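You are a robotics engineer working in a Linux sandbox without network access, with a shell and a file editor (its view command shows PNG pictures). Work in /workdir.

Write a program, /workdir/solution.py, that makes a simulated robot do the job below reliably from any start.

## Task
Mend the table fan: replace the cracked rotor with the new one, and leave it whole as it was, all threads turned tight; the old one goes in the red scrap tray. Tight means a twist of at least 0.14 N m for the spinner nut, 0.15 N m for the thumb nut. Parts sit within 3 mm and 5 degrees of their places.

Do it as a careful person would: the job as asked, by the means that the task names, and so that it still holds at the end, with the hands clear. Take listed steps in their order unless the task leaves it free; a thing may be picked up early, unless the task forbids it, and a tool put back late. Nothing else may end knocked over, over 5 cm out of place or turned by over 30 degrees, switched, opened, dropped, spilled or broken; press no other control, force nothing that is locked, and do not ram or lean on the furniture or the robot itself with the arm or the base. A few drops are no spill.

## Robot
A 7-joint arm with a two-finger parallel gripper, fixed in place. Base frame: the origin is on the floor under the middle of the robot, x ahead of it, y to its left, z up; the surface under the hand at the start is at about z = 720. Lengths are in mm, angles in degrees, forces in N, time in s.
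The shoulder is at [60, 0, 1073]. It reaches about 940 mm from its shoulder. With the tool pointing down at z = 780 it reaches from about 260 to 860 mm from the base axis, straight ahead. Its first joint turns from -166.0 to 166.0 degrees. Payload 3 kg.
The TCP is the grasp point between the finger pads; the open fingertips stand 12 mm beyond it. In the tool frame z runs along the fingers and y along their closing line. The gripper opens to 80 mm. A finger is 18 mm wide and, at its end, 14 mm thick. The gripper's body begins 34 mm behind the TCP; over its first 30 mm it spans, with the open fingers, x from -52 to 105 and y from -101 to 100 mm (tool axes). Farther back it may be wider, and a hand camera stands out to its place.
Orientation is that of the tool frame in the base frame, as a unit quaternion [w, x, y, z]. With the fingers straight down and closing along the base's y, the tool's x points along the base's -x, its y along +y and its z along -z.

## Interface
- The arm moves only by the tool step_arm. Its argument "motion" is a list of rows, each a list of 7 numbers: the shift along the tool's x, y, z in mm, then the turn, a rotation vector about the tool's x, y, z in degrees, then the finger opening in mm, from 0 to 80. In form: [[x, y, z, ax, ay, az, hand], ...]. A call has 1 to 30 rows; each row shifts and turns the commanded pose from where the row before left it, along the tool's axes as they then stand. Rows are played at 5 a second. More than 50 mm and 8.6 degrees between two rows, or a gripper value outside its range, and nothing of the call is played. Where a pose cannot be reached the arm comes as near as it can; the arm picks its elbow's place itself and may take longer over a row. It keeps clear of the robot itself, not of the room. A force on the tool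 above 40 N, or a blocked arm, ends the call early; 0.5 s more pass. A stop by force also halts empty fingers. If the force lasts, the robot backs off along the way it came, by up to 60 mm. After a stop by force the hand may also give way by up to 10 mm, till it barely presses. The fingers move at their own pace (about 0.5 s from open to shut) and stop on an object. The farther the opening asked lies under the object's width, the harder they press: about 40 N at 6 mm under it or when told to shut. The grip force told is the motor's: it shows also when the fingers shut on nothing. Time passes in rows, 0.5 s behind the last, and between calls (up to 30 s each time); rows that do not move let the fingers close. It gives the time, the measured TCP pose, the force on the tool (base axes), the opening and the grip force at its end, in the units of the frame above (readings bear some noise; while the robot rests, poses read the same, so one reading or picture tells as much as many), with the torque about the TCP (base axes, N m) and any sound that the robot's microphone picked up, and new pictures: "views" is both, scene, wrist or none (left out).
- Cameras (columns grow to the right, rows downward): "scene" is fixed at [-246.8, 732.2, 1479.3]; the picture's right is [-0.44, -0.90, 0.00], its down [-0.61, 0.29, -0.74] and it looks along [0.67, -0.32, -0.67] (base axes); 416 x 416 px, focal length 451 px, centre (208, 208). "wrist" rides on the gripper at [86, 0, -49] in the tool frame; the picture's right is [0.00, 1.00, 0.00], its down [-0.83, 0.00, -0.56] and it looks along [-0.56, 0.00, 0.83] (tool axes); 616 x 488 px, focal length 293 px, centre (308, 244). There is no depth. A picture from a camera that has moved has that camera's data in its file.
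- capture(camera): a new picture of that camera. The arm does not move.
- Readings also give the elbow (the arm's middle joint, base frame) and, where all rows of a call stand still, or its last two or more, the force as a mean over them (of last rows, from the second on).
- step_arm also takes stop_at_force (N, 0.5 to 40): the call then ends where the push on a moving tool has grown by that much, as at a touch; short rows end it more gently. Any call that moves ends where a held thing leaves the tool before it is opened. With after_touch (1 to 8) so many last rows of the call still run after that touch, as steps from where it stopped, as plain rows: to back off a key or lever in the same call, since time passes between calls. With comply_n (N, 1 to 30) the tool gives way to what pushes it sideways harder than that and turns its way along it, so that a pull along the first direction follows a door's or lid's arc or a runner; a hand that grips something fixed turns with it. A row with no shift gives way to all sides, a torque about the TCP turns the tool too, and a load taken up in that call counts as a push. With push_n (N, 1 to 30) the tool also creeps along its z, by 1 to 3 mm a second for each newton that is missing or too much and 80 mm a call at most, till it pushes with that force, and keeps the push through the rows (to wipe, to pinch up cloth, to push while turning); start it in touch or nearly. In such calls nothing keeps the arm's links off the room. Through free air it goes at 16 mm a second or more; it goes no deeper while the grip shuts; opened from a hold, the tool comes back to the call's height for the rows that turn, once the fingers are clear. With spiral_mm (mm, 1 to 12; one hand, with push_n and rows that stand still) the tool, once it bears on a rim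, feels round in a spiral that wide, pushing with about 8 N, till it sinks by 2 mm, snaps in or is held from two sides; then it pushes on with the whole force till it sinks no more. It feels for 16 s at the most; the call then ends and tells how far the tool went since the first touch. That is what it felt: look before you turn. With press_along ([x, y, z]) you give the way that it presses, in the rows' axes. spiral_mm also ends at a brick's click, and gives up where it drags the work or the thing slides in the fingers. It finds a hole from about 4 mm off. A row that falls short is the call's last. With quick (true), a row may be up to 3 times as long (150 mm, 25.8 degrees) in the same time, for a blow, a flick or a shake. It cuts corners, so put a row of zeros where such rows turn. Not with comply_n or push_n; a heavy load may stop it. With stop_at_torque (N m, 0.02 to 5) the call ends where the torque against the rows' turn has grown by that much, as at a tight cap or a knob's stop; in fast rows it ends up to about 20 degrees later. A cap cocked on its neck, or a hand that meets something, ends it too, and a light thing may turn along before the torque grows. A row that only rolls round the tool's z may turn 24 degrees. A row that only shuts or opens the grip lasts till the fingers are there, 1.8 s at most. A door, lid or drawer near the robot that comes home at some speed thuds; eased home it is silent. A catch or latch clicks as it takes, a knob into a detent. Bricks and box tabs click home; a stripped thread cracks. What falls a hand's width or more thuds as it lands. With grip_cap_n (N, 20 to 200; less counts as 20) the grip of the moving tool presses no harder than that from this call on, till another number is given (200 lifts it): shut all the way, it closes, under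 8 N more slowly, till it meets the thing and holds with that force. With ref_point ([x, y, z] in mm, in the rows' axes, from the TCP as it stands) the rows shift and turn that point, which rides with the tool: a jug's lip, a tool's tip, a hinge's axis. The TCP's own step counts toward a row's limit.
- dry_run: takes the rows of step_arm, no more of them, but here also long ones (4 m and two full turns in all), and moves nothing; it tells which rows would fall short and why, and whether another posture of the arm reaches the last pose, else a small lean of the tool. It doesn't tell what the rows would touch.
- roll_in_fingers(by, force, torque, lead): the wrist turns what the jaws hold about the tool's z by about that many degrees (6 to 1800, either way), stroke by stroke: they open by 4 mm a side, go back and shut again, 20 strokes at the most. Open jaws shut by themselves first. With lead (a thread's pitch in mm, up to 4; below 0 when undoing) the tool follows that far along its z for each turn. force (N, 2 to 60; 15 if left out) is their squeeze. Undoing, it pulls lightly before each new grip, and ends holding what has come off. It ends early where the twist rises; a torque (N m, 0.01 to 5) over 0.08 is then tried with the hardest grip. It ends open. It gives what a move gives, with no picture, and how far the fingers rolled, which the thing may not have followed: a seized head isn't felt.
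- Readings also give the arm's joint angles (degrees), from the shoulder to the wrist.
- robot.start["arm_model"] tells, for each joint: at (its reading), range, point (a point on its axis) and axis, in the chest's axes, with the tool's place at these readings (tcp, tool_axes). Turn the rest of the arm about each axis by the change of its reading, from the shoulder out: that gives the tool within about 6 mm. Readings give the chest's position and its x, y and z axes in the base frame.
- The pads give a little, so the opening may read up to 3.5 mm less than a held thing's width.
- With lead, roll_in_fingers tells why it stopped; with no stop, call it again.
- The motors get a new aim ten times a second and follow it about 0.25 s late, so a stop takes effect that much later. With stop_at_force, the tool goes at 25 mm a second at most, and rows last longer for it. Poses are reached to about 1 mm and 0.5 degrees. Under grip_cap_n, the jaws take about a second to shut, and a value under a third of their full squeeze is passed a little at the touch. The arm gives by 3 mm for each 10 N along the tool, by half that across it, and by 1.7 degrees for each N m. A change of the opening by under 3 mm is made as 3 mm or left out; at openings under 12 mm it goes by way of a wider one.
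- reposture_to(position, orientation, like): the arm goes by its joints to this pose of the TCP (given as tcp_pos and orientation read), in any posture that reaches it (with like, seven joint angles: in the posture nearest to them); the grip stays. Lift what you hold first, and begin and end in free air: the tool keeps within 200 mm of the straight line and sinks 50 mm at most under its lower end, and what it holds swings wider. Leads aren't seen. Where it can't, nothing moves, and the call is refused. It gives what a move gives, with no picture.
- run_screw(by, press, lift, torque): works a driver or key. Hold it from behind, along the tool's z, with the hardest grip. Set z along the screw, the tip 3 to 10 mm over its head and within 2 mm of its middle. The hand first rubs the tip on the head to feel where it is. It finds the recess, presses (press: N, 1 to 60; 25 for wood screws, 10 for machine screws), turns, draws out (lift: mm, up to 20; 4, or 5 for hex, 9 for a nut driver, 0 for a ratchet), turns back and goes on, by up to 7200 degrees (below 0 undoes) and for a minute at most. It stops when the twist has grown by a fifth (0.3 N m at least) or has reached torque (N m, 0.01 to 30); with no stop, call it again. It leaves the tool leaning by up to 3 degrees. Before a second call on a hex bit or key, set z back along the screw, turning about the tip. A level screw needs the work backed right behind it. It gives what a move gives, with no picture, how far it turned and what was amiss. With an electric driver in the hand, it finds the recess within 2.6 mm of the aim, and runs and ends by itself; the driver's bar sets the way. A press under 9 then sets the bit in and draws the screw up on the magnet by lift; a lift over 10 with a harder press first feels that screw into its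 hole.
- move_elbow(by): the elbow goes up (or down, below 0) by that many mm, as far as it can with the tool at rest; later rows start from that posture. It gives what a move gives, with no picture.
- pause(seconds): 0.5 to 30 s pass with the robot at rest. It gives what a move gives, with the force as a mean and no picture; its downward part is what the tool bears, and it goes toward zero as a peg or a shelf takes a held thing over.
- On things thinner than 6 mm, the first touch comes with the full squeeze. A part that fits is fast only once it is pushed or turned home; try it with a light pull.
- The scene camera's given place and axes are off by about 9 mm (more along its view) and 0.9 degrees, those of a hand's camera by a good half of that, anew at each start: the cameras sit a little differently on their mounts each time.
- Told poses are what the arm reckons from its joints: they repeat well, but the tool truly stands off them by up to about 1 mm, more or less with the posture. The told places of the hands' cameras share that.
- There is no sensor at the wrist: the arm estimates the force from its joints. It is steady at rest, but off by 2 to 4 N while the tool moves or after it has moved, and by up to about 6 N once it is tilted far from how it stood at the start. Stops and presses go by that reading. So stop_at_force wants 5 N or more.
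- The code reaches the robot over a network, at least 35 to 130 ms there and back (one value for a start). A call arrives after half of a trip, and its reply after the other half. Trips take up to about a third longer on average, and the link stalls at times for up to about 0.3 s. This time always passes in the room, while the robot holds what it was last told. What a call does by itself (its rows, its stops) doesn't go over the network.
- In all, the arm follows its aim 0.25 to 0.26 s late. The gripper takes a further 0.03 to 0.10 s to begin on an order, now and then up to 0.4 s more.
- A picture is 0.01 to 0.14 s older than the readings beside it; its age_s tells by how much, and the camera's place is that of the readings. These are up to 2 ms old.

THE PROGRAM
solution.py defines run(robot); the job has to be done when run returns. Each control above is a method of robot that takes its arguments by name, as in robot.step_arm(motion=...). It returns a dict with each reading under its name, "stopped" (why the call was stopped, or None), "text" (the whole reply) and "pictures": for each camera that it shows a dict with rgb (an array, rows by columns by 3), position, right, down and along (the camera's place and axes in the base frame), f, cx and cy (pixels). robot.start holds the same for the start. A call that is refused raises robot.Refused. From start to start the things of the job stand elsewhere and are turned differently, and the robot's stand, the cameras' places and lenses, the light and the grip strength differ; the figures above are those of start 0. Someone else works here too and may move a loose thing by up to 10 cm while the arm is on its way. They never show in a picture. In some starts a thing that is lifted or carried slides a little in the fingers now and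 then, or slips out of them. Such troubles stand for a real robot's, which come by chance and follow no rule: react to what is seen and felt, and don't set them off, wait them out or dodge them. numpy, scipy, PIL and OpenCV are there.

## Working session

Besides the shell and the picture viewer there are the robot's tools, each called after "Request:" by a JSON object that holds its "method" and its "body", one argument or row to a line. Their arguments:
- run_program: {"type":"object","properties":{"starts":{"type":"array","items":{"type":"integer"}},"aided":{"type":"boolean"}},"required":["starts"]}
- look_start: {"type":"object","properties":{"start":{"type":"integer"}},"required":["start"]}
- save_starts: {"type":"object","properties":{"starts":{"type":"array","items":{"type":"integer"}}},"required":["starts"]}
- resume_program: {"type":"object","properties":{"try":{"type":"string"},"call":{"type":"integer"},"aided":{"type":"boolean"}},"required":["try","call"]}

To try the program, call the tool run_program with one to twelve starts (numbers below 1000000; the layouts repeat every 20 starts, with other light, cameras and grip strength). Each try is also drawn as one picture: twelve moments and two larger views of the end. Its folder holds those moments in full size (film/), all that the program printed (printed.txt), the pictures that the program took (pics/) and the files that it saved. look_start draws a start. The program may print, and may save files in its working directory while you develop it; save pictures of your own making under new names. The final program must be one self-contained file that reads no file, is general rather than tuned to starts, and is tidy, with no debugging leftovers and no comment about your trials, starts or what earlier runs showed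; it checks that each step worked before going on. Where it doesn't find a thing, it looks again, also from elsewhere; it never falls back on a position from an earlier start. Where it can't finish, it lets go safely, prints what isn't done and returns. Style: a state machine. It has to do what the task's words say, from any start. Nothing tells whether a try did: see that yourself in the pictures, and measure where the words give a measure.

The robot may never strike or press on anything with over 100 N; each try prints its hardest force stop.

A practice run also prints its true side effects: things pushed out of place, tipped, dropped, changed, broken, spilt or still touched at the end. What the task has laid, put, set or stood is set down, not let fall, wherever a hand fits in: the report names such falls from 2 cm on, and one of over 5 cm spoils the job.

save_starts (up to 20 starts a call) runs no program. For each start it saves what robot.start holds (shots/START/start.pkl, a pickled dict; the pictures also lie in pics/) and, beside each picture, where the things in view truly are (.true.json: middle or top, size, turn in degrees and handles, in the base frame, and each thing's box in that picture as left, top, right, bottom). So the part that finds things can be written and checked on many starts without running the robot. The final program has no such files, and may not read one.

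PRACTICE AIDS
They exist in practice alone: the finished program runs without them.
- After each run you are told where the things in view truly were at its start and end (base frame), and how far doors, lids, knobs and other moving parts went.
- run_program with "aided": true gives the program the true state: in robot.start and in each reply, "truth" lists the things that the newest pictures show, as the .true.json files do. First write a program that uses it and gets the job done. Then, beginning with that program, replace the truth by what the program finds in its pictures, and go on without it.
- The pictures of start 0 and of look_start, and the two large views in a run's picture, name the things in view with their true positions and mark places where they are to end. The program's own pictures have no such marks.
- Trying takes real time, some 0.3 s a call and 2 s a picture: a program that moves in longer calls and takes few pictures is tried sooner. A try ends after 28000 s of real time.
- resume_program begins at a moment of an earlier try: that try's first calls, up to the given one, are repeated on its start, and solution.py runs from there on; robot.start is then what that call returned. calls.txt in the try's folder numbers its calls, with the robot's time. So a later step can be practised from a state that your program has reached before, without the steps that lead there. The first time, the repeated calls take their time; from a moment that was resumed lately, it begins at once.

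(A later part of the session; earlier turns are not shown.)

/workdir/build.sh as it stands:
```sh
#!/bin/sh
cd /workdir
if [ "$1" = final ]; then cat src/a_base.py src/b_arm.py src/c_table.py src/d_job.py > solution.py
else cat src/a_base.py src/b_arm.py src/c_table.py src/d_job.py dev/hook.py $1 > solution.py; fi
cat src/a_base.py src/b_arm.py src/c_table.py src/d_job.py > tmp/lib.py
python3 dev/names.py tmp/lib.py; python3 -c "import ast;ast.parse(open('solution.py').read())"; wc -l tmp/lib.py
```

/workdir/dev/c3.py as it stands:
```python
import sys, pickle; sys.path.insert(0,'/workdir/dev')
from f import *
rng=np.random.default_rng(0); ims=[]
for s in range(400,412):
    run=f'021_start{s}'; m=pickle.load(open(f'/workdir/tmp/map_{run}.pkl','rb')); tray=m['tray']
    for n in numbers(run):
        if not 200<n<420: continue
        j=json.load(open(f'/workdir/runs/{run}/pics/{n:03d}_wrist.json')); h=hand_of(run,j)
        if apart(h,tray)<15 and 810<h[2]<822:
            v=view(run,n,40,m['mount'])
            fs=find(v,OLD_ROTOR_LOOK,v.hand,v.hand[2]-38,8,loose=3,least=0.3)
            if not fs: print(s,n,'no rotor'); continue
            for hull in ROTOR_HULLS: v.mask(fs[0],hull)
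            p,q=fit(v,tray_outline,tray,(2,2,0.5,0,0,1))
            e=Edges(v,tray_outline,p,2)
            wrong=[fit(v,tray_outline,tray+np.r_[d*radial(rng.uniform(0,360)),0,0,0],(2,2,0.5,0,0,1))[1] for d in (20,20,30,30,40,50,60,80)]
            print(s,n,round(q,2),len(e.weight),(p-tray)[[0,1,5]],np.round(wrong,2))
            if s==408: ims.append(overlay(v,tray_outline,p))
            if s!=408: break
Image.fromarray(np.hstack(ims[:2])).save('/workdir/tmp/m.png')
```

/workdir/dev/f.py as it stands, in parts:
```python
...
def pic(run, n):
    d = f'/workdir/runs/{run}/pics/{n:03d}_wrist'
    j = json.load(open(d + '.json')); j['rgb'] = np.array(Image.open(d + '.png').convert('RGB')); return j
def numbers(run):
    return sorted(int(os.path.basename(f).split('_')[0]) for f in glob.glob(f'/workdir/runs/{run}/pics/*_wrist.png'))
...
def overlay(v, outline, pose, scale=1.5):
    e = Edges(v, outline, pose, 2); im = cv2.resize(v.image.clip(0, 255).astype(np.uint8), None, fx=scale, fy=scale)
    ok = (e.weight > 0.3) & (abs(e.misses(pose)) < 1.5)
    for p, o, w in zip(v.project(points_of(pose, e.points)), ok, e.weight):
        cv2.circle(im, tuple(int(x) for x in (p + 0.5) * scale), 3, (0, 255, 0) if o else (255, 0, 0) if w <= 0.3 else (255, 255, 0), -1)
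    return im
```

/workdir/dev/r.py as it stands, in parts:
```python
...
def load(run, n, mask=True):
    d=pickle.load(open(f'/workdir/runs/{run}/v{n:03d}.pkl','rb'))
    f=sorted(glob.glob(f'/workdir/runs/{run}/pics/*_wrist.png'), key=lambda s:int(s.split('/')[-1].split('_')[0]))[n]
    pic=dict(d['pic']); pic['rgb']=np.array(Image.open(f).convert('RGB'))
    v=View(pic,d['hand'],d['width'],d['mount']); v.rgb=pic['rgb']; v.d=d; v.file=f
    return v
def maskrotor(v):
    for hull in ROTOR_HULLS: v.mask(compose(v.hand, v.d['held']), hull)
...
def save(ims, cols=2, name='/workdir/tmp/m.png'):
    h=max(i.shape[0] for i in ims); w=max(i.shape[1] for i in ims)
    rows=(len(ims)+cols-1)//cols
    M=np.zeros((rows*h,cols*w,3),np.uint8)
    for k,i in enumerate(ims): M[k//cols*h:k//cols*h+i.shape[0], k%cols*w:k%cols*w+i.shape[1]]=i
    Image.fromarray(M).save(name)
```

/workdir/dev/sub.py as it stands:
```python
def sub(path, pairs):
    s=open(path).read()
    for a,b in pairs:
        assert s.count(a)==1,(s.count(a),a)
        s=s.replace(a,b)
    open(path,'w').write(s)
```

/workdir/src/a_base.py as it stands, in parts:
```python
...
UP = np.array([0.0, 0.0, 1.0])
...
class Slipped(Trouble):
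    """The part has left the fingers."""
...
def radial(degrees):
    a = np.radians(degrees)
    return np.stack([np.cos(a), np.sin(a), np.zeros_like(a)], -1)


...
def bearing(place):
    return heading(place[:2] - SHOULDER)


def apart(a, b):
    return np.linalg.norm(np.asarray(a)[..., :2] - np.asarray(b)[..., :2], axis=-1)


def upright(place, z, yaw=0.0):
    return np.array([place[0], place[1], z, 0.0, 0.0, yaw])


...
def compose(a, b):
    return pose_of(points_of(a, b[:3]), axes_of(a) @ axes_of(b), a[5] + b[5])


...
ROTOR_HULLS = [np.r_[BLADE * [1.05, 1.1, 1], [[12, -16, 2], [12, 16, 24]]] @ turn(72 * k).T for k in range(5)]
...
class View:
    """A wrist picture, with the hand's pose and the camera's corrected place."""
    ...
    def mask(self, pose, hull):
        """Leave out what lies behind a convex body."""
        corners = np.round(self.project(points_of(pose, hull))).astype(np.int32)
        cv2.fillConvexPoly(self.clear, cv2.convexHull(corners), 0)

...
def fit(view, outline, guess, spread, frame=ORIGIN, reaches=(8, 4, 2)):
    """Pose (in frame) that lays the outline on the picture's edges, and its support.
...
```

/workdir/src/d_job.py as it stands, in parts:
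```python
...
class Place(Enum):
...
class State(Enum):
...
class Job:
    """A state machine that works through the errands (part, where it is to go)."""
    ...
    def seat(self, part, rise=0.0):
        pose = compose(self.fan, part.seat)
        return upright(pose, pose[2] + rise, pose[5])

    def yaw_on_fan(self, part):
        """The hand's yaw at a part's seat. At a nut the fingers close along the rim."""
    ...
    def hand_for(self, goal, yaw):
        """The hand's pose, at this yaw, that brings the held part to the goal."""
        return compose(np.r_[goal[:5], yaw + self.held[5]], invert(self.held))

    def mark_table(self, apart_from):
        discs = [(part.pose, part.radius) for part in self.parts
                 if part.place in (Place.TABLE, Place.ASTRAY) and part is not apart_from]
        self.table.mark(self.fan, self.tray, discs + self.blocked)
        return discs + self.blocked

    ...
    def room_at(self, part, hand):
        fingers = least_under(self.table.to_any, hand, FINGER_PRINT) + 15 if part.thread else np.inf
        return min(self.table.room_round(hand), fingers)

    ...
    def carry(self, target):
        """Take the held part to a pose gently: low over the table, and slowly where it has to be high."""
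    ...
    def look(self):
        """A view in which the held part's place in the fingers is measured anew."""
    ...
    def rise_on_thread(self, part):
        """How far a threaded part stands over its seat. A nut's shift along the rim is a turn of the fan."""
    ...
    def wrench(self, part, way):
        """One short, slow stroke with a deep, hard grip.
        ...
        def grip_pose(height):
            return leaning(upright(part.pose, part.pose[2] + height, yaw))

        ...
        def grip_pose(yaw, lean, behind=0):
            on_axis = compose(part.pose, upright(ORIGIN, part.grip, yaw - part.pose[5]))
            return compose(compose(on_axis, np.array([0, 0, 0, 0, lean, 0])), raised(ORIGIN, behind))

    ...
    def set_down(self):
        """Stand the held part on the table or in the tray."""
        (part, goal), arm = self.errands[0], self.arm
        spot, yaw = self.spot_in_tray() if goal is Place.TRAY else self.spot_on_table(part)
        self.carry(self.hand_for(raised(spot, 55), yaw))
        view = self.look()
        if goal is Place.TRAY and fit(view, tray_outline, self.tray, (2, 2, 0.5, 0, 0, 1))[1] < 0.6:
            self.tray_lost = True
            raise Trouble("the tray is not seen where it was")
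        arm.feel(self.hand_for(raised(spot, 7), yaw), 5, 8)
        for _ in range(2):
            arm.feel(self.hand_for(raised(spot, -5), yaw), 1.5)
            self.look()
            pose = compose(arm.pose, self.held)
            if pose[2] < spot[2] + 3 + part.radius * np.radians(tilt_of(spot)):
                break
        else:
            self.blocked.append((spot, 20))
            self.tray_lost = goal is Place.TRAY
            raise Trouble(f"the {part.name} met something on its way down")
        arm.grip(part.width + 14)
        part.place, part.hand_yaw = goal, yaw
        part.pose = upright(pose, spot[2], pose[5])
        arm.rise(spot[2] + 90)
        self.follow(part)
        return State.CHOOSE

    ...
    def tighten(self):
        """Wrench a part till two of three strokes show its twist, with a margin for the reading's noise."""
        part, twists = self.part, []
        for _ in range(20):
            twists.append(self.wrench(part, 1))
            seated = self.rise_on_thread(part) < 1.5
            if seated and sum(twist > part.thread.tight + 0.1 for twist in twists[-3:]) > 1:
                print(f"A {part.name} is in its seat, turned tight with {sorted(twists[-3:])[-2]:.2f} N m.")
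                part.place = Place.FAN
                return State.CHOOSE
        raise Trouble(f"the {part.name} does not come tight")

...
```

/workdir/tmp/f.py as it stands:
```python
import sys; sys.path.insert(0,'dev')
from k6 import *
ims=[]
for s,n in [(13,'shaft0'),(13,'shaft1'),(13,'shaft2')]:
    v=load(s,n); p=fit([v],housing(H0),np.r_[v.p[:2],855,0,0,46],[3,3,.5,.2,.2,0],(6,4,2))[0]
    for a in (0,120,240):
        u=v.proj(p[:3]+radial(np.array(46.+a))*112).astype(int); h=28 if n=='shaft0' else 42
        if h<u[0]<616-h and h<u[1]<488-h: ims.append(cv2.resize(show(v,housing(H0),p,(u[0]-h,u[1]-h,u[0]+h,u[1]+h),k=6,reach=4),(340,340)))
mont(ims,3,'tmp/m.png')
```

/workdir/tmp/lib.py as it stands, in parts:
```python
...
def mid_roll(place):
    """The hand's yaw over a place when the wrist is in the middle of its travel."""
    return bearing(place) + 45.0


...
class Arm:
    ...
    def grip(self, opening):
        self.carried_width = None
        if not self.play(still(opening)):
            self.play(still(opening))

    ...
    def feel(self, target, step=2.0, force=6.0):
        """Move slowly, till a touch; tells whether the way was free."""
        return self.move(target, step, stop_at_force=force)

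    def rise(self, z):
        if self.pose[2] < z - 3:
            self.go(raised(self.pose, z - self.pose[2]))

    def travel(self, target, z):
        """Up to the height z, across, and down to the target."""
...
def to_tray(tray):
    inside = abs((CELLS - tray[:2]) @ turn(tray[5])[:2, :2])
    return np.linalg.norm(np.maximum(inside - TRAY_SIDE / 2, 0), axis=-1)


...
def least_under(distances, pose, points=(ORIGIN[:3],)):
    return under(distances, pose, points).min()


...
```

```bash
cd /workdir && cat dev/r.py | head -30; python3 - <<'EOF'
import sys,pickle; sys.path.insert(0,'/workdir/dev')
from f import *
d=pickle.load(open('/workdir/runs/027_start409/v090.pkl','rb'))
ns=numbers('027_start409')
for n in ns:
    j=json.load(open(f'/workdir/runs/027_start409/pics/{n:03d}_wrist.json'))
    if np.allclose(j['position'],d['pic']['position'],atol=0.05): break
v=View(pic('027_start409',n),d['hand'],d['width'],d['mount'])
for hull in ROTOR_HULLS: v.mask(compose(v.hand,d['held']),hull)
Image.fromarray(overlay(v,tray_outline,np.array([746.5,235.4,718.7,0,0.1,63.4]))).save('/workdir/tmp/m.png')
EOF
```

```text
import sys, glob, pickle, numpy as np, cv2
sys.path.insert(0,'/workdir/tmp')
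from lib import *
from PIL import Image
np.set_printoptions(suppress=True, precision=1, linewidth=250, floatmode='fixed')
def load(run, n, mask=True):
    d=pickle.load(open(f'/workdir/runs/{run}/v{n:03d}.pkl','rb'))
    f=sorted(glob.glob(f'/workdir/runs/{run}/pics/*_wrist.png'), key=lambda s:int(s.split('/')[-1].split('_')[0]))[n]
    pic=dict(d['pic']); pic['rgb']=np.array(Image.open(f).convert('RGB'))
    v=View(pic,d['hand'],d['width'],d['mount']); v.rgb=pic['rgb']; v.d=d; v.file=f
    return v
def maskrotor(v):
    for hull in ROTOR_HULLS: v.mask(compose(v.hand, v.d['held']), hull)
def tr(v,name,near=None):
    T=[t for t in v.d['truth'] or [] if t['name']==name]
    if not T: return None
    return min(T,key=lambda t: apart(t['centre'], v.hand if near is None else near))
def draw(v, items, s=2, box=None, showmask=True):
    im=v.rgb.copy()
    if showmask: im[v.clear==0]=(im[v.clear==0]*0.6+np.array([60,0,60])*0.4).astype(np.uint8)
    im=cv2.resize(im,None,fx=s,fy=s,interpolation=cv2.INTER_CUBIC)
    for outline,pose in items:
        e=Edges(v,outline,pose,2)
        ok=(e.weight>0.3)&(abs(e.misses(pose))<1.5)
        for p,o in zip(v.project(points_of(pose,e.points)),ok):
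            cv2.circle(im,tuple(int(round(x)) for x in (p+0.5)*s-0.5),max(1,s//2),(0,255,0) if o else (255,0,0),-1)
    if box: im=im[box[1]*s:box[3]*s, box[0]*s:box[2]*s]
    return im
def save(ims, cols=2, name='/workdir/tmp/m.png'):
    h=max(i.shape[0] for i in ims); w=max(i.shape[1] for i in ims)
```

View /workdir/tmp/m.png

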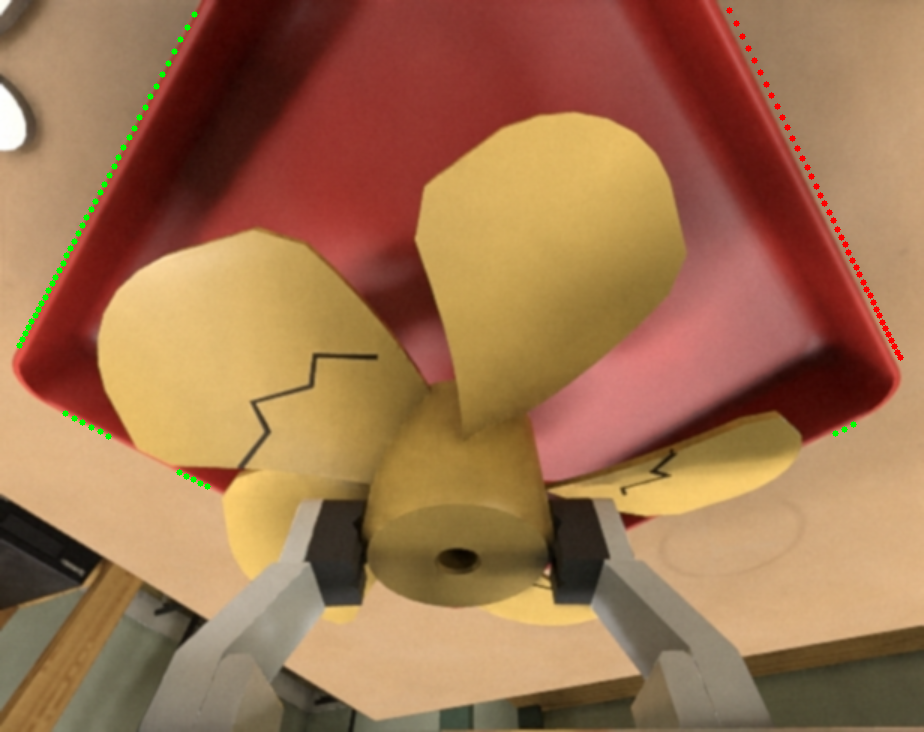

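```bash
cd /workdir && python3 - <<'EOF'
import sys; sys.path.insert(0,'dev')
from sub import sub
sub('src/d_job.py', [('''fit(view, tray_outline, self.tray, (2, 2, 0.5, 0, 0, 1))[1] < 0.6:''','''fit(view, tray_outline, self.tray, (2, 2, 4, 0, 0, 1))[1] < 0.5:'''),
('''        """Wrench a part till two of three strokes show its twist, with a margin for the reading's noise."""
        part, twists = self.part, []
        for _ in range(20):
            twists.append(self.wrench(part, 1))
            seated = self.rise_on_thread(part) < 1.5
            if seated and sum(twist > part.thread.tight + 0.1 for twist in twists[-3:]) > 1:
                print(f"A {part.name} is in its seat, turned tight with {sorted(twists[-3:])[-2]:.2f} N m.")
''','''        """Wrench a seated part till two strokes have shown its twist, with a margin for the reading's noise."""
        part, twists = self.part, []
        for _ in range(30):
            twist = self.wrench(part, 1)
            if self.rise_on_thread(part) < 1.2 and twist > part.thread.tight + 0.1:
                twists.append(twist)
            if len(twists) > 1:
                print(f"A {part.name} is in its seat, turned tight with {min(twists):.2f} N m.")
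''')])
EOF
grep -h -A1 "= wrench 0.[2-9]" runs/027_*/log.txt runs/01[0-9]_*/log.txt 2>/dev/null | head -0
python3 - <<'EOF'
import glob,re
import numpy as np
rows=[]
for f in glob.glob('/workdir/runs/0*/log.txt'):
    name=None; last=None
    for l in open(f):
        if re.match(r'[A-Z_]+ #',l): name=l.split()[3] if l.startswith('TIGHTEN') else None
        if name and '= wrench' in l: last=float(l.split()[-1])
        if name and '= rise_on_thread' in l and last is not None: rows.append((name=='spinner',last,float(l.split()[-1]))); last=None
r=np.array(rows)
for sp in (0,1):
    a=r[r[:,0]==sp]; t=a[a[:,1]>0.24]
    print(sp,len(a),len(t),'rise when twist high',np.percentile(t[:,2],[0,5,50,95,100]).round(2),'twist',np.percentile(t[:,1],[50,95,100]), 'twist when rise>0.6',np.percentile(a[a[:,2]>0.6][:,1],[0,50,95,100]) if (a[:,2]>0.6).any() else '')
EOF
cat > dev/drop5.py <<'EOF'

# ---- fault injection (practice only): let go of a nut or the new rotor on the way, again and again
import os as _os, re as _re
_S = int((_re.findall(r'start(\d+)', _os.getcwd()) or [np.random.default_rng().integers(999)])[-1])
_rng = np.random.default_rng(_S + 77)
_KIND = 'rotor' if _S % 3 == 0 else 'nut'
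_DROPS = [3 if _KIND == 'rotor' else 4]
def _where(J):
    T = [t for t in J.arm.reply.get('truth') or [] if t['name'] == J.part.name and (t['centre'][2] < 850 or t['tilt'] > 5)]
    return [(np.round(t['centre']).astype(int).tolist(), 'tilt', t['tilt'], 'fan', round(apart(t['centre'], J.fan))) for t in T]
_init = Job.__init__
def _tinit(self, robot):
    _init(self, robot); nut = self.nuts[_S % 5 % 3]
    self.errands = [(self.new_rotor, Place.FAN)] if _KIND == 'rotor' else [(nut, Place.TABLE), (nut, Place.FAN)]
    self.errands_left = len(self.errands)
Job.__init__ = _tinit
def _inject(self):
    part, arm = self.part, self.arm
    print('HELD', f"{arm.reply['time_s']:.0f}s #{_N[0]}")
    if not _DROPS[0] or _time.time() - _T0 > 1150: return State.DONE
    _DROPS[0] -= 1; self.setbacks = part.rescues = 0
    self.mark_table(part)
    if _KIND == 'rotor':
        for _ in range(500):
            p = self.fan[:3] + _rng.uniform(190, 215) * radial(bearing(self.fan) + _rng.uniform(0, 360))
            if least_under(self.table.to_edge, p) > 80 and least_under(to_tray(self.tray), p) > 90 and least_under(self.table.to_unknown, p) > 90: break
        arm.travel(upright(p, self.cruise_z, mid_roll(p)), self.cruise_z)
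        arm.feel(upright(p, self.table_z + 45, arm.pose[5]), 5, 8)
        arm.grip(part.width + 10); arm.rise(self.cruise_z)
    else:
        legs, go, start = [], arm.go, arm.pose
        def fake(p, step): legs.append((arm.pose, p, step)); arm.pose = p
        arm.go = fake
        self.carry(self.hand_for(self.seat(part, self.cruise_z + self.held[2] - self.seat(part)[2]), self.yaw_on_fan(part)))
        del arm.go; arm.pose = start
        times = np.array([np.linalg.norm((b - a)[:3]) / s for a, b, s in legs]); t = _rng.uniform(0, times.sum())
        for (a, b, step), dt in zip(legs, times):
            if t > dt: arm.go(b, step); t -= dt; continue
            play = arm.play
            def opening(rows, **kw):
                rows = np.array(rows, float); k = min(int(t), len(rows) - 1); rows = rows[:k + 2]; rows[k:, 6] = part.width + 10
                arm.carried_width = None; return play(rows, **kw)
            arm.play = opening; arm.go(b, step); del arm.play
            break
    arm.look()
    print('INJECT', f"z{arm.pose[2]:.0f} off fan {apart(arm.pose, self.fan):.0f} edge {least_under(self.table.to_edge, arm.pose):.0f}", _where(self))
    raise Slipped('injected')
Job.put_on = _inject
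_search = Job.search
def _psearch(self):
    s = _search(self); print("  found", self.part.place.name, self.part.pose[[0, 1, 3, 4]].round().astype(int), _where(self)); return s
Job.search = _psearch
_way_in = Job.way_in
def _pway(self, part, grip_pose):
    w = _way_in(self, part, grip_pose); print("  way in", np.round(w), round(self.room_at(part, grip_pose(*w)))); return w
Job.way_in = _pway
MOST_SETBACKS = 3
_give_up = Job.give_up
def _quiet(self):
    import io, contextlib
    with contextlib.redirect_stdout(io.StringIO()): s = _give_up(self)
    print('GAVE UP'); return s
Job.give_up = _quiet
_choose = Job.choose
def _pchoose(self):
    return State.DONE if _time.time() - _T0 > 1500 else _choose(self)
Job.choose = _pchoose
EOF
./build.sh dev/drop5.py; sed -i 's/(2,2,0.5,0,0,1)/(2,2,4,0,0,1)/g' dev/c3.py; python3 dev/c3.py;  python3 - <<'EOF'
import sys; sys.path.insert(0,'/workdir/dev')
from r import *
v=load('027_start409',90); maskrotor(v); print(fit(v,tray_outline,np.array([746.5,235.4,718.7,0,0.1,63.4]),(2,2,4,0,0,1)))
EOF
```

```text
0 519 224 rise when twist high [-0.51 -0.24 -0.04  0.57  0.9 ] twist [0.335 0.54  0.68 ] twist when rise>0.6 [-0.28   0.005  0.3    0.3  ]
1 430 100 rise when twist high [-0.43 -0.21 -0.02  0.16  0.27] twist [0.31   0.5135 0.68  ] twist when rise>0.6 [-0.05   0.     0.028  0.03 ]
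longest line 120
1789 tmp/lib.py
400 292 1.0 62 [ 0.72 -0.27 -0.09] [0.   0.18 0.51 0.51 0.05 0.   0.   0.03]
401 303 1.0 82 [1.4  0.24 0.05] [0.   0.   0.   0.18 0.   0.   0.   0.  ]
402 303 1.0 62 [ 0.11 -0.44  0.07] [0.12 0.   0.18 0.   0.   0.   0.02 0.  ]
404 345 1.0 53 [-0.69  1.08  0.15] [0.5  0.04 0.   0.   0.22 0.36 0.   0.  ]
405 289 1.0 92 [ 1.96  0.49 -0.2 ] [0.12 0.77 0.   0.   0.   0.   0.   0.  ]
406 293 0.98 45 [-0.96  3.75  0.52] [0.   0.   0.   0.03 0.   0.   0.   0.  ]
407 294 1.0 103 [ 0.31 -1.45  0.01] [0.   0.01 0.02 0.   0.01 0.   0.   0.  ]
408 296 no rotor
408 327 1.0 36 [ 1.14  1.22 -0.15] [0.   0.   0.   0.01 0.   0.   0.02 0.  ]
408 333 no rotor
410 292 no rotor
410 298 no rotor
411 294 1.0 84 [0.57 1.75 0.03] [0.13 0.   0.   0.   0.23 0.46 0.   0.  ]
(array([747.5, 234.6, 718.0,   0.0,   0.1,  63.3]), np.float64(1.0))
```

```bash
cd /workdir && sed -i 's/(2, 2, 4, 0, 0, 1))\[1\] < 0.5:/(2, 2, 4, 0, 0, 1))[1] < 0.6:/' src/d_job.py && ./build.sh dev/drop5.py
```

```text
longest line 120
1789 tmp/lib.py
```

Request:
{"method": "run_program", "body": {
  "starts": [0,1,2,3,4,5,6,7,8,9,10,11],
  "aided": true
}}

```text
start 0: the program crashed; ended at 59 s after 31 calls; force stops 0; side effects: fan rotor is still touched; picture: runs/028_start0/film.png
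truly, at the start (base frame, mm): new rotor middle [298.0, 677.0, 739.0], turned -166.0 degrees; front grille middle [493.0, 450.0, 875.0], turned -45.0 degrees; spinner nut middle [484.0, 442.0, 856.0], turned -45.0 degrees; thumb nut middle [565.0, 523.0, 867.0], turned -45.0 degrees; thumb nut middle [374.0, 471.0, 867.0], turned -45.0 degrees; thumb nut middle [514.0, 332.0, 867.0], turned -45.0 degrees; cracked rotor middle [489.0, 443.0, 827.0], turned -45.0 degrees; fan scrap top [699.0, 227.0, 724.0], turned -81.0 degrees; teal table fan middle [493.0, 450.0, 794.0], turned -45.0 degrees
truly, at the end (base frame, mm): new rotor middle [299.0, 676.0, 810.0], turned -166.0 degrees; front grille middle [493.0, 450.0, 875.0], turned -45.0 degrees; teal table fan middle [493.0, 450.0, 794.0], turned -45.0 degrees
HELD 59s #31
Traceback (most recent call last):
  File "solution.py", line 1789, in run
    Job(robot).run()
    ~~~~~~~~~~~~~~^^
  File "solution.py", line 973, in run
    state = getattr(self, state.name.lower())()
  File "solution.py", line 1870, in _inject
    if least_under(self.table.to_edge, p) > 80 and least_under(to_tray(self.tray), p) > 90 and least_under(self.table.to_unknown, p) > 90: break
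       ~~~~~~~~~~~^^^^^^^^^^^^^^^^^^^^^^^
  File "solution.py", line 784, in least_under
    return under(distances, pose, points).min()
           ~~~~~^^^^^^^^^^^^^^^^^^^^^^^^^
  File "solution.py", line 779, in under
    cells = (points_of(pose, points)[:, :2] - CELLS[0, 0]) / CELL
             ~~~~~~~~~^^^^^^^^^^^^^^
  File "solution.py", line 109, in points_of
    return pose[:3] + np.asarray(points) @ axes_of(pose).T
                                           ~~~~~~~^^^^^^
  File "solution.py", line 99, in axes_of
    return cv2.Rodrigues(np.radians([pose[3], pose[4], 0.0]))[0] @ turn(pose[5])
                                     ~~~~^^^
IndexError: index 3 is out of bounds for axis 0 with size 3

start 1: the program ran to its end; ended at 416 s after 186 calls; force stops 0; side effects: fan nut3 is still touched; picture: runs/028_start1/film.png
truly, at the start (base frame, mm): new rotor middle [32.0, 552.0, 739.0], turned 84.0 degrees; front grille middle [351.0, 379.0, 875.0], turned -45.0 degrees; spinner nut middle [343.0, 371.0, 856.0], turned -45.0 degrees; thumb nut middle [424.0, 452.0, 867.0], turned -45.0 degrees; thumb nut middle [233.0, 401.0, 867.0], turned -45.0 degrees; thumb nut middle [372.0, 261.0, 867.0], turned -45.0 degrees; cracked rotor middle [347.0, 373.0, 827.0], turned -45.0 degrees; fan scrap top [594.0, 158.0, 724.0], turned -40.0 degrees; teal table fan middle [351.0, 380.0, 794.0], turned -45.0 degrees; leaflet middle [503.0, 585.0, 853.0], turned -50.0 degrees
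truly, at the end (base frame, mm): new rotor middle [32.0, 552.0, 739.0], turned 84.0 degrees; front grille middle [351.0, 379.0, 875.0], turned -45.0 degrees; thumb nut middle [423.0, 452.0, 867.0], turned -45.0 degrees; thumb nut middle [232.0, 400.0, 867.0], turned -45.0 degrees; thumb nut middle [-75.0, 715.0, 786.0], turned 123.0 degrees; cracked rotor middle [347.0, 372.0, 827.0], turned -45.0 degrees; fan scrap top [594.0, 158.0, 724.0], turned -40.0 degrees
HELD 188s #82
INJECT z904 off fan 204 edge 88 [([411, 186, 728], 'tilt', 180, 'fan', 197)]
Setback: injected.
  found ASTRAY [411 186   0   0] [([411, 186, 728], 'tilt', 180, 'fan', 197)]
  found ASTRAY [-79 716   0   0] [([-79, 716, 731], 'tilt', 90, 'fan', 545)]
  found ASTRAY [-76 716   0   0] [([-76, 715, 728], 'tilt', 0, 'fan', 542)]
HELD 416s #186

start 2: the program ran to its end; ended at 241 s after 103 calls; force stops 0; side effects: none; picture: runs/028_start2/film.png
truly, at the start (base frame, mm): new rotor middle [247.0, 701.0, 739.0], turned -89.0 degrees; front grille middle [528.0, 485.0, 875.0], turned -45.0 degrees; spinner nut middle [520.0, 477.0, 856.0], turned -45.0 degrees; thumb nut middle [600.0, 558.0, 867.0], turned -45.0 degrees; thumb nut middle [410.0, 507.0, 867.0], turned -45.0 degrees; thumb nut middle [549.0, 367.0, 867.0], turned -45.0 degrees; cracked rotor middle [524.0, 479.0, 827.0], turned -45.0 degrees; fan scrap top [725.0, 246.0, 724.0], turned -53.0 degrees
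truly, at the end (base frame, mm): new rotor middle [247.0, 701.0, 739.0], turned -89.0 degrees; front grille middle [529.0, 486.0, 875.0], turned -45.0 degrees; spinner nut middle [521.0, 477.0, 856.0], turned -45.0 degrees; thumb nut middle [535.0, 755.0, 731.0], turned -107.0 degrees; thumb nut middle [411.0, 506.0, 867.0], turned -45.0 degrees; thumb nut middle [551.0, 367.0, 867.0], turned -45.0 degrees; cracked rotor middle [525.0, 479.0, 827.0], turned -45.0 degrees; fan scrap top [725.0, 246.0, 724.0], turned -53.0 degrees; teal table fan middle [529.0, 486.0, 794.0], turned -45.0 degrees; leaflet middle [751.0, 685.0, 853.0], turned -46.0 degrees
HELD 203s #84
INJECT z932 off fan 107 edge 186 [([535, 755, 731], 'tilt', 90, 'fan', 278)]
Setback: injected.
  found ASTRAY [536 753   0   0] [([535, 755, 731], 'tilt', 90, 'fan', 278)]
Setback: the hand has no room at the thumb nut.
Setback: the hand has no room at the thumb nut.
Setback: the hand has no room at the thumb nut.
GAVE UP

start 3: the program crashed; ended at 73 s after 34 calls; force stops 0; side effects: fan rotor is still touched; picture: runs/028_start3/film.png
truly, at the start (base frame, mm): new rotor middle [328.0, 637.0, 739.0], turned 143.0 degrees; front grille middle [493.0, 450.0, 875.0], turned -45.0 degrees; spinner nut middle [484.0, 442.0, 856.0], turned -45.0 degrees; thumb nut middle [565.0, 523.0, 867.0], turned -45.0 degrees; thumb nut middle [374.0, 471.0, 867.0], turned -45.0 degrees; thumb nut middle [514.0, 332.0, 867.0], turned -45.0 degrees; cracked rotor middle [489.0, 443.0, 827.0], turned -45.0 degrees; fan scrap top [696.0, 252.0, 724.0], turned -16.0 degrees
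truly, at the end (base frame, mm): new rotor middle [328.0, 637.0, 811.0], turned 143.0 degrees; front grille middle [493.0, 450.0, 875.0], turned -45.0 degrees; thumb nut middle [565.0, 523.0, 867.0], turned -45.0 degrees; cracked rotor middle [489.0, 443.0, 827.0], turned -45.0 degrees; teal table fan middle [493.0, 450.0, 794.0], turned -45.0 degrees; leaflet middle [632.0, 763.0, 853.0], turned -38.0 degrees
HELD 73s #34
Traceback (most recent call last):
  File "solution.py", line 1789, in run
    Job(robot).run()
    ~~~~~~~~~~~~~~^^
  File "solution.py", line 973, in run
    state = getattr(self, state.name.lower())()
  File "solution.py", line 1870, in _inject
    if least_under(self.table.to_edge, p) > 80 and least_under(to_tray(self.tray), p) > 90 and least_under(self.table.to_unknown, p) > 90: break
       ~~~~~~~~~~~^^^^^^^^^^^^^^^^^^^^^^^
  File "solution.py", line 784, in least_under
    return under(distances, pose, points).min()
           ~~~~~^^^^^^^^^^^^^^^^^^^^^^^^^
  File "solution.py", line 779, in under
    cells = (points_of(pose, points)[:, :2] - CELLS[0, 0]) / CELL
             ~~~~~~~~~^^^^^^^^^^^^^^
  File "solution.py", line 109, in points_of
    return pose[:3] + np.asarray(points) @ axes_of(pose).T
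                                           ~~~~~~~^^^^^^
  File "solution.py", line 99, in axes_of
    return cv2.Rodrigues(np.radians([pose[3], pose[4], 0.0]))[0] @ turn(pose[5])
                                     ~~~~^^^
IndexError: index 3 is out of bounds for axis 0 with size 3

start 4: the program ran to its end; ended at 400 s after 182 calls; force stops 0; side effects: none; picture: runs/028_start4/film.png
truly, at the start (base frame, mm): new rotor middle [268.0, 703.0, 739.0], turned -10.0 degrees; front grille middle [457.0, 485.0, 875.0], turned -45.0 degrees; spinner nut middle [449.0, 477.0, 856.0], turned -45.0 degrees; thumb nut middle [530.0, 558.0, 867.0], turned -45.0 degrees; thumb nut middle [339.0, 507.0, 867.0], turned -45.0 degrees; thumb nut middle [479.0, 367.0, 867.0], turned -45.0 degrees; cracked rotor middle [453.0, 479.0, 827.0], turned -45.0 degrees; fan scrap top [714.0, 284.0, 724.0], turned -31.0 degrees; teal table fan middle [458.0, 486.0, 794.0], turned -45.0 degrees
truly, at the end (base frame, mm): new rotor middle [268.0, 703.0, 739.0], turned -10.0 degrees; front grille middle [456.0, 484.0, 875.0], turned -45.0 degrees; spinner nut middle [448.0, 476.0, 856.0], turned -45.0 degrees; thumb nut middle [528.0, 557.0, 867.0], turned -45.0 degrees; thumb nut middle [338.0, 504.0, 867.0], turned -45.0 degrees; thumb nut middle [636.0, 397.0, 728.0], turned 2.0 degrees; cracked rotor middle [453.0, 477.0, 827.0], turned -45.0 degrees; fan scrap top [714.0, 284.0, 724.0], turned -31.0 degrees; red scrap tray middle [714.0, 284.0, 737.0], turned -31.0 degrees; teal table fan middle [457.0, 484.0, 794.0], turned -45.0 degrees; leaflet middle [600.0, 753.0, 853.0], turned -39.0 degrees
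HELD 184s #81
INJECT z930 off fan 202 edge 85 [([494, 280, 728], 'tilt', 0, 'fan', 201)]
Setback: injected.
  found ASTRAY [494 280   0   0] [([494, 280, 728], 'tilt', 0, 'fan', 201)]
HELD 236s #110
INJECT z903 off fan 195 edge 91 [([636, 397, 728], 'tilt', 180, 'fan', 204)]
Setback: injected.
  found ASTRAY [636 397   0   0] [([636, 397, 728], 'tilt', 180, 'fan', 204)]
Setback: the thumb nut is not seen where it was.
  found ASTRAY [636 397   0   0] [([636, 397, 728], 'tilt', 180, 'fan', 204)]
Setback: the thumb nut is not seen where it was.
  found ASTRAY [636 398   0   0] [([636, 397, 728], 'tilt', 180, 'fan', 204)]
Setback: the thumb nut is not seen where it was.
GAVE UP

start 5: the program ran to its end; ended at 239 s after 103 calls; force stops 0; side effects: none; picture: runs/028_start5/film.png
truly, at the start (base frame, mm): new rotor middle [227.0, 594.0, 739.0], turned 32.0 degrees; front grille middle [422.0, 450.0, 875.0], turned -45.0 degrees; spinner nut middle [414.0, 442.0, 856.0], turned -45.0 degrees; thumb nut middle [494.0, 523.0, 867.0], turned -45.0 degrees; thumb nut middle [304.0, 471.0, 867.0], turned -45.0 degrees; thumb nut middle [443.0, 332.0, 867.0], turned -45.0 degrees; cracked rotor middle [418.0, 443.0, 827.0], turned -45.0 degrees; fan scrap top [705.0, 272.0, 724.0], turned -22.0 degrees
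truly, at the end (base frame, mm): new rotor middle [226.0, 593.0, 739.0], turned 35.0 degrees; front grille middle [419.0, 452.0, 875.0], turned -44.0 degrees; spinner nut middle [411.0, 444.0, 856.0], turned -44.0 degrees; thumb nut middle [491.0, 525.0, 867.0], turned -44.0 degrees; thumb nut middle [268.0, 502.0, 728.0], turned 92.0 degrees; thumb nut middle [442.0, 334.0, 867.0], turned -44.0 degrees; cracked rotor middle [415.0, 445.0, 827.0], turned -45.0 degrees; fan scrap top [705.0, 272.0, 724.0], turned -22.0 degrees; teal table fan middle [419.0, 453.0, 794.0], turned -44.0 degrees; leaflet middle [588.0, 698.0, 853.0], turned -41.0 degrees
HELD 209s #86
INJECT z931 off fan 115 edge 135 [([268, 502, 728], 'tilt', 180, 'fan', 154)]
Setback: injected.
  found ASTRAY [268 502   0   0] [([268, 502, 728], 'tilt', 180, 'fan', 154)]
Setback: the hand has no room at the thumb nut.
Setback: the hand has no room at the thumb nut.
Setback: the hand has no room at the thumb nut.
GAVE UP

start 6: the program crashed; ended at 62 s after 32 calls; force stops 0; side effects: fan rotor is still touched; picture: runs/028_start6/film.png
truly, at the start (base frame, mm): new rotor middle [377.0, 619.0, 739.0], turned 19.0 degrees; front grille middle [493.0, 379.0, 875.0], turned -45.0 degrees; spinner nut middle [484.0, 371.0, 856.0], turned -45.0 degrees; thumb nut middle [565.0, 452.0, 867.0], turned -45.0 degrees; thumb nut middle [374.0, 401.0, 867.0], turned -45.0 degrees; thumb nut middle [514.0, 261.0, 867.0], turned -45.0 degrees; cracked rotor middle [489.0, 373.0, 827.0], turned -45.0 degrees; fan scrap top [727.0, 155.0, 724.0], turned -75.0 degrees; teal table fan middle [493.0, 380.0, 794.0], turned -45.0 degrees
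truly, at the end (base frame, mm): new rotor middle [377.0, 619.0, 811.0], turned 19.0 degrees; front grille middle [493.0, 379.0, 875.0], turned -45.0 degrees; thumb nut middle [565.0, 452.0, 867.0], turned -45.0 degrees; thumb nut middle [374.0, 401.0, 867.0], turned -45.0 degrees; thumb nut middle [514.0, 261.0, 867.0], turned -45.0 degrees; cracked rotor middle [489.0, 373.0, 827.0], turned -45.0 degrees; fan scrap top [727.0, 155.0, 724.0], turned -75.0 degrees; teal table fan middle [493.0, 380.0, 794.0], turned -45.0 degrees; leaflet middle [709.0, 621.0, 853.0], turned -46.0 degrees
HELD 62s #32
Traceback (most recent call last):
  File "solution.py", line 1789, in run
    Job(robot).run()
    ~~~~~~~~~~~~~~^^
  File "solution.py", line 973, in run
    state = getattr(self, state.name.lower())()
  File "solution.py", line 1870, in _inject
    if least_under(self.table.to_edge, p) > 80 and least_under(to_tray(self.tray), p) > 90 and least_under(self.table.to_unknown, p) > 90: break
       ~~~~~~~~~~~^^^^^^^^^^^^^^^^^^^^^^^
  File "solution.py", line 784, in least_under
    return under(distances, pose, points).min()
           ~~~~~^^^^^^^^^^^^^^^^^^^^^^^^^
  File "solution.py", line 779, in under
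    cells = (points_of(pose, points)[:, :2] - CELLS[0, 0]) / CELL
             ~~~~~~~~~^^^^^^^^^^^^^^
  File "solution.py", line 109, in points_of
    return pose[:3] + np.asarray(points) @ axes_of(pose).T
                                           ~~~~~~~^^^^^^
  File "solution.py", line 99, in axes_of
    return cv2.Rodrigues(np.radians([pose[3], pose[4], 0.0]))[0] @ turn(pose[5])
                                     ~~~~^^^
IndexError: index 3 is out of bounds for axis 0 with size 3

start 7: the program ran to its end; ended at 217 s after 100 calls; force stops 0; side effects: none; picture: runs/028_start7/film.png
truly, at the start (base frame, mm): new rotor middle [56.0, 686.0, 739.0], turned -171.0 degrees; front grille middle [316.0, 415.0, 875.0], turned -45.0 degrees; spinner nut middle [308.0, 407.0, 856.0], turned -45.0 degrees; thumb nut middle [388.0, 487.0, 867.0], turned -45.0 degrees; thumb nut middle [197.0, 436.0, 867.0], turned -45.0 degrees; thumb nut middle [337.0, 296.0, 867.0], turned -45.0 degrees; cracked rotor middle [312.0, 408.0, 827.0], turned -45.0 degrees; fan scrap top [494.0, 199.0, 724.0], turned -28.0 degrees; teal table fan middle [316.0, 415.0, 794.0], turned -45.0 degrees; red scrap tray middle [494.0, 199.0, 737.0], turned -28.0 degrees; leaflet middle [554.0, 614.0, 853.0], turned -45.0 degrees
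truly, at the end (base frame, mm): new rotor middle [56.0, 686.0, 739.0], turned -171.0 degrees; front grille middle [317.0, 415.0, 875.0], turned -45.0 degrees; spinner nut middle [309.0, 407.0, 856.0], turned -45.0 degrees; thumb nut middle [335.0, 536.0, 728.0], turned -74.0 degrees; thumb nut middle [199.0, 436.0, 867.0], turned -45.0 degrees; thumb nut middle [339.0, 297.0, 867.0], turned -45.0 degrees; cracked rotor middle [313.0, 409.0, 827.0], turned -45.0 degrees; fan scrap top [494.0, 199.0, 724.0], turned -28.0 degrees; teal table fan middle [317.0, 415.0, 794.0], turned -45.0 degrees; leaflet middle [554.0, 614.0, 853.0], turned -45.0 degrees
HELD 189s #82
INJECT z930 off fan 125 edge 303 [([335, 536, 728], 'tilt', 0, 'fan', 131)]
Setback: injected.
  found ASTRAY [336 536   0   0] [([335, 536, 728], 'tilt', 0, 'fan', 131)]
Setback: the hand has no room at the thumb nut.
Setback: the hand has no room at the thumb nut.
Setback: the hand has no room at the thumb nut.
GAVE UP

start 8: the program ran to its end; ended at 492 s after 219 calls; force stops 0; side effects: fan nut2 is still touched; picture: runs/028_start8/film.png
truly, at the start (base frame, mm): new rotor middle [245.0, 678.0, 739.0], turned -51.0 degrees; front grille middle [457.0, 485.0, 875.0], turned -45.0 degrees; spinner nut middle [449.0, 477.0, 856.0], turned -45.0 degrees; thumb nut middle [530.0, 558.0, 867.0], turned -45.0 degrees; thumb nut middle [339.0, 507.0, 867.0], turned -45.0 degrees; thumb nut middle [479.0, 367.0, 867.0], turned -45.0 degrees; cracked rotor middle [453.0, 479.0, 827.0], turned -45.0 degrees; fan scrap top [621.0, 274.0, 724.0], turned -52.0 degrees; red scrap tray middle [621.0, 274.0, 737.0], turned -52.0 degrees
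truly, at the end (base frame, mm): new rotor middle [245.0, 678.0, 739.0], turned -51.0 degrees; front grille middle [456.0, 487.0, 875.0], turned -45.0 degrees; spinner nut middle [448.0, 479.0, 856.0], turned -45.0 degrees; thumb nut middle [528.0, 560.0, 867.0], turned -45.0 degrees; thumb nut middle [720.0, 43.0, 787.0], turned -19.0 degrees; thumb nut middle [478.0, 369.0, 867.0], turned -45.0 degrees; cracked rotor middle [452.0, 480.0, 827.0], turned -45.0 degrees; fan scrap top [621.0, 274.0, 724.0], turned -52.0 degrees; red scrap tray middle [621.0, 274.0, 737.0], turned -52.0 degrees
HELD 196s #84
INJECT z849 off fan 239 edge 62 [([241, 554, 728], 'tilt', 180, 'fan', 221)]
Setback: injected.
  found ASTRAY [242 553   0   0] [([241, 554, 728], 'tilt', 180, 'fan', 221)]
Setback: the hand is stopped on its way to the thumb nut.
  way in [-33.0  -0.0] 7
  found ASTRAY [713  51   0   0] [([714, 52, 728], 'tilt', 180, 'fan', 502)]
  found ASTRAY [719  40   0   0] [([719, 41, 731], 'tilt', 90, 'fan', 514)]
  found ASTRAY [720  42   0   0] [([720, 43, 728], 'tilt', 0, 'fan', 513)]
HELD 492s #219

start 9: the program crashed; ended at 70 s after 34 calls; force stops 0; side effects: fan rotor is still touched; picture: runs/028_start9/film.png
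truly, at the start (base frame, mm): new rotor middle [129.0, 598.0, 739.0], turned 58.0 degrees; front grille middle [422.0, 379.0, 875.0], turned -45.0 degrees; spinner nut middle [414.0, 371.0, 856.0], turned -45.0 degrees; thumb nut middle [494.0, 452.0, 867.0], turned -45.0 degrees; thumb nut middle [304.0, 401.0, 867.0], turned -45.0 degrees; thumb nut middle [443.0, 261.0, 867.0], turned -45.0 degrees; cracked rotor middle [418.0, 373.0, 827.0], turned -45.0 degrees; fan scrap top [747.0, 235.0, 724.0], turned -27.0 degrees
truly, at the end (base frame, mm): new rotor middle [129.0, 598.0, 811.0], turned 58.0 degrees; front grille middle [422.0, 379.0, 875.0], turned -45.0 degrees; thumb nut middle [494.0, 452.0, 867.0], turned -45.0 degrees; thumb nut middle [304.0, 401.0, 867.0], turned -45.0 degrees; thumb nut middle [443.0, 261.0, 867.0], turned -45.0 degrees; cracked rotor middle [418.0, 373.0, 827.0], turned -45.0 degrees; fan scrap top [747.0, 235.0, 724.0], turned -27.0 degrees; teal table fan middle [422.0, 380.0, 794.0], turned -45.0 degrees; leaflet middle [528.0, 657.0, 853.0], turned -44.0 degrees
HELD 70s #34
Traceback (most recent call last):
  File "solution.py", line 1789, in run
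    Job(robot).run()
    ~~~~~~~~~~~~~~^^
  File "solution.py", line 973, in run
    state = getattr(self, state.name.lower())()
  File "solution.py", line 1870, in _inject
    if least_under(self.table.to_edge, p) > 80 and least_under(to_tray(self.tray), p) > 90 and least_under(self.table.to_unknown, p) > 90: break
       ~~~~~~~~~~~^^^^^^^^^^^^^^^^^^^^^^^
  File "solution.py", line 784, in least_under
    return under(distances, pose, points).min()
           ~~~~~^^^^^^^^^^^^^^^^^^^^^^^^^
  File "solution.py", line 779, in under
    cells = (points_of(pose, points)[:, :2] - CELLS[0, 0]) / CELL
             ~~~~~~~~~^^^^^^^^^^^^^^
  File "solution.py", line 109, in points_of
    return pose[:3] + np.asarray(points) @ axes_of(pose).T
                                           ~~~~~~~^^^^^^
  File "solution.py", line 99, in axes_of
    return cv2.Rodrigues(np.radians([pose[3], pose[4], 0.0]))[0] @ turn(pose[5])
                                     ~~~~^^^
IndexError: index 3 is out of bounds for axis 0 with size 3

start 10: the program ran to its end; ended at 474 s after 207 calls; force stops 0; side effects: fan nut2 is still touched; picture: runs/028_start10/film.png
truly, at the start (base frame, mm): new rotor middle [142.0, 575.0, 739.0], turned 137.0 degrees; front grille middle [386.0, 415.0, 875.0], turned -45.0 degrees; spinner nut middle [378.0, 407.0, 856.0], turned -45.0 degrees; thumb nut middle [459.0, 487.0, 867.0], turned -45.0 degrees; thumb nut middle [268.0, 436.0, 867.0], turned -45.0 degrees; thumb nut middle [408.0, 296.0, 867.0], turned -45.0 degrees; cracked rotor middle [383.0, 408.0, 827.0], turned -45.0 degrees; fan scrap top [658.0, 204.0, 724.0], turned -47.0 degrees; teal table fan middle [387.0, 415.0, 794.0], turned -45.0 degrees
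truly, at the end (base frame, mm): new rotor middle [142.0, 575.0, 739.0], turned 137.0 degrees; front grille middle [385.0, 416.0, 875.0], turned -45.0 degrees; spinner nut middle [377.0, 408.0, 856.0], turned -45.0 degrees; thumb nut middle [457.0, 489.0, 867.0], turned -45.0 degrees; thumb nut middle [-50.0, 678.0, 786.0], turned -100.0 degrees; thumb nut middle [407.0, 298.0, 867.0], turned -45.0 degrees; cracked rotor middle [382.0, 409.0, 827.0], turned -45.0 degrees; fan scrap top [658.0, 204.0, 724.0], turned -47.0 degrees
HELD 190s #81
INJECT z929 off fan 167 edge 214 [([297, 565, 728], 'tilt', 180, 'fan', 177)]
Setback: injected.
  found ASTRAY [297 564   0   0] [([297, 565, 728], 'tilt', 180, 'fan', 177)]
  way in [262.0 -28.0] -2
  found ASTRAY [-45 676   0   0] [([-44, 676, 728], 'tilt', 180, 'fan', 499)]
  found ASTRAY [-54 674   0   0] [([-54, 675, 731], 'tilt', 90, 'fan', 507)]
  found ASTRAY [-51 677   0   0] [([-51, 677, 728], 'tilt', 0, 'fan', 506)]
HELD 474s #207

start 11: the program ran to its end; ended at 514 s after 257 calls; force stops 0; side effects: fan nut3 is still touched; picture: runs/028_start11/film.png
truly, at the start (base frame, mm): new rotor middle [121.0, 519.0, 739.0], turned 172.0 degrees; front grille middle [351.0, 379.0, 875.0], turned -45.0 degrees; spinner nut middle [343.0, 371.0, 856.0], turned -45.0 degrees; thumb nut middle [424.0, 452.0, 867.0], turned -45.0 degrees; thumb nut middle [233.0, 401.0, 867.0], turned -45.0 degrees; thumb nut middle [372.0, 261.0, 867.0], turned -45.0 degrees; cracked rotor middle [347.0, 373.0, 827.0], turned -45.0 degrees; fan scrap top [620.0, 232.0, 724.0], turned -53.0 degrees; teal table fan middle [351.0, 380.0, 794.0], turned -45.0 degrees
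truly, at the end (base frame, mm): new rotor middle [121.0, 519.0, 739.0], turned 172.0 degrees; front grille middle [351.0, 379.0, 875.0], turned -45.0 degrees; spinner nut middle [343.0, 371.0, 856.0], turned -45.0 degrees; thumb nut middle [423.0, 451.0, 867.0], turned -45.0 degrees; thumb nut middle [233.0, 401.0, 867.0], turned -45.0 degrees; thumb nut middle [611.0, -50.0, 786.0], turned -176.0 degrees; cracked rotor middle [347.0, 372.0, 827.0], turned -45.0 degrees; red scrap tray middle [620.0, 232.0, 737.0], turned -53.0 degrees
HELD 181s #82
INJECT z796 off fan 196 edge 105 [([412, 155, 728], 'tilt', 0, 'fan', 227)]
Setback: injected.
  found ASTRAY [412 155   0   0] [([412, 155, 728], 'tilt', 0, 'fan', 227)]
HELD 234s #114
INJECT z930 off fan 136 edge 130 [([383, 219, 728], 'tilt', 0, 'fan', 157)]
Setback: injected.
  found ASTRAY [383 219   0   0] [([383, 219, 728], 'tilt', 0, 'fan', 157)]
  way in [ 99.0 -28.0] 5
  found ASTRAY [609 -52   0   0] [([609, -52, 728], 'tilt', 0, 'fan', 500)]
HELD 347s #171
INJECT z930 off fan 197 edge 128 [([425, 192, 728], 'tilt', 0, 'fan', 197)]
Setback: injected.
  found ASTRAY [425 192   0   0] [([425, 192, 728], 'tilt', 0, 'fan', 197)]
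HELD 399s #201
INJECT z930 off fan 143 edge 135 [([400, 222, 728], 'tilt', 0, 'fan', 159)]
Setback: injected.
  found ASTRAY [400 222   0   0] [([400, 222, 728], 'tilt', 0, 'fan', 159)]
  way in [ 98.0 -28.0] 5
  found ASTRAY [610 -50   0   0] [([611, -50, 728], 'tilt', 0, 'fan', 499)]
HELD 514s #257
```

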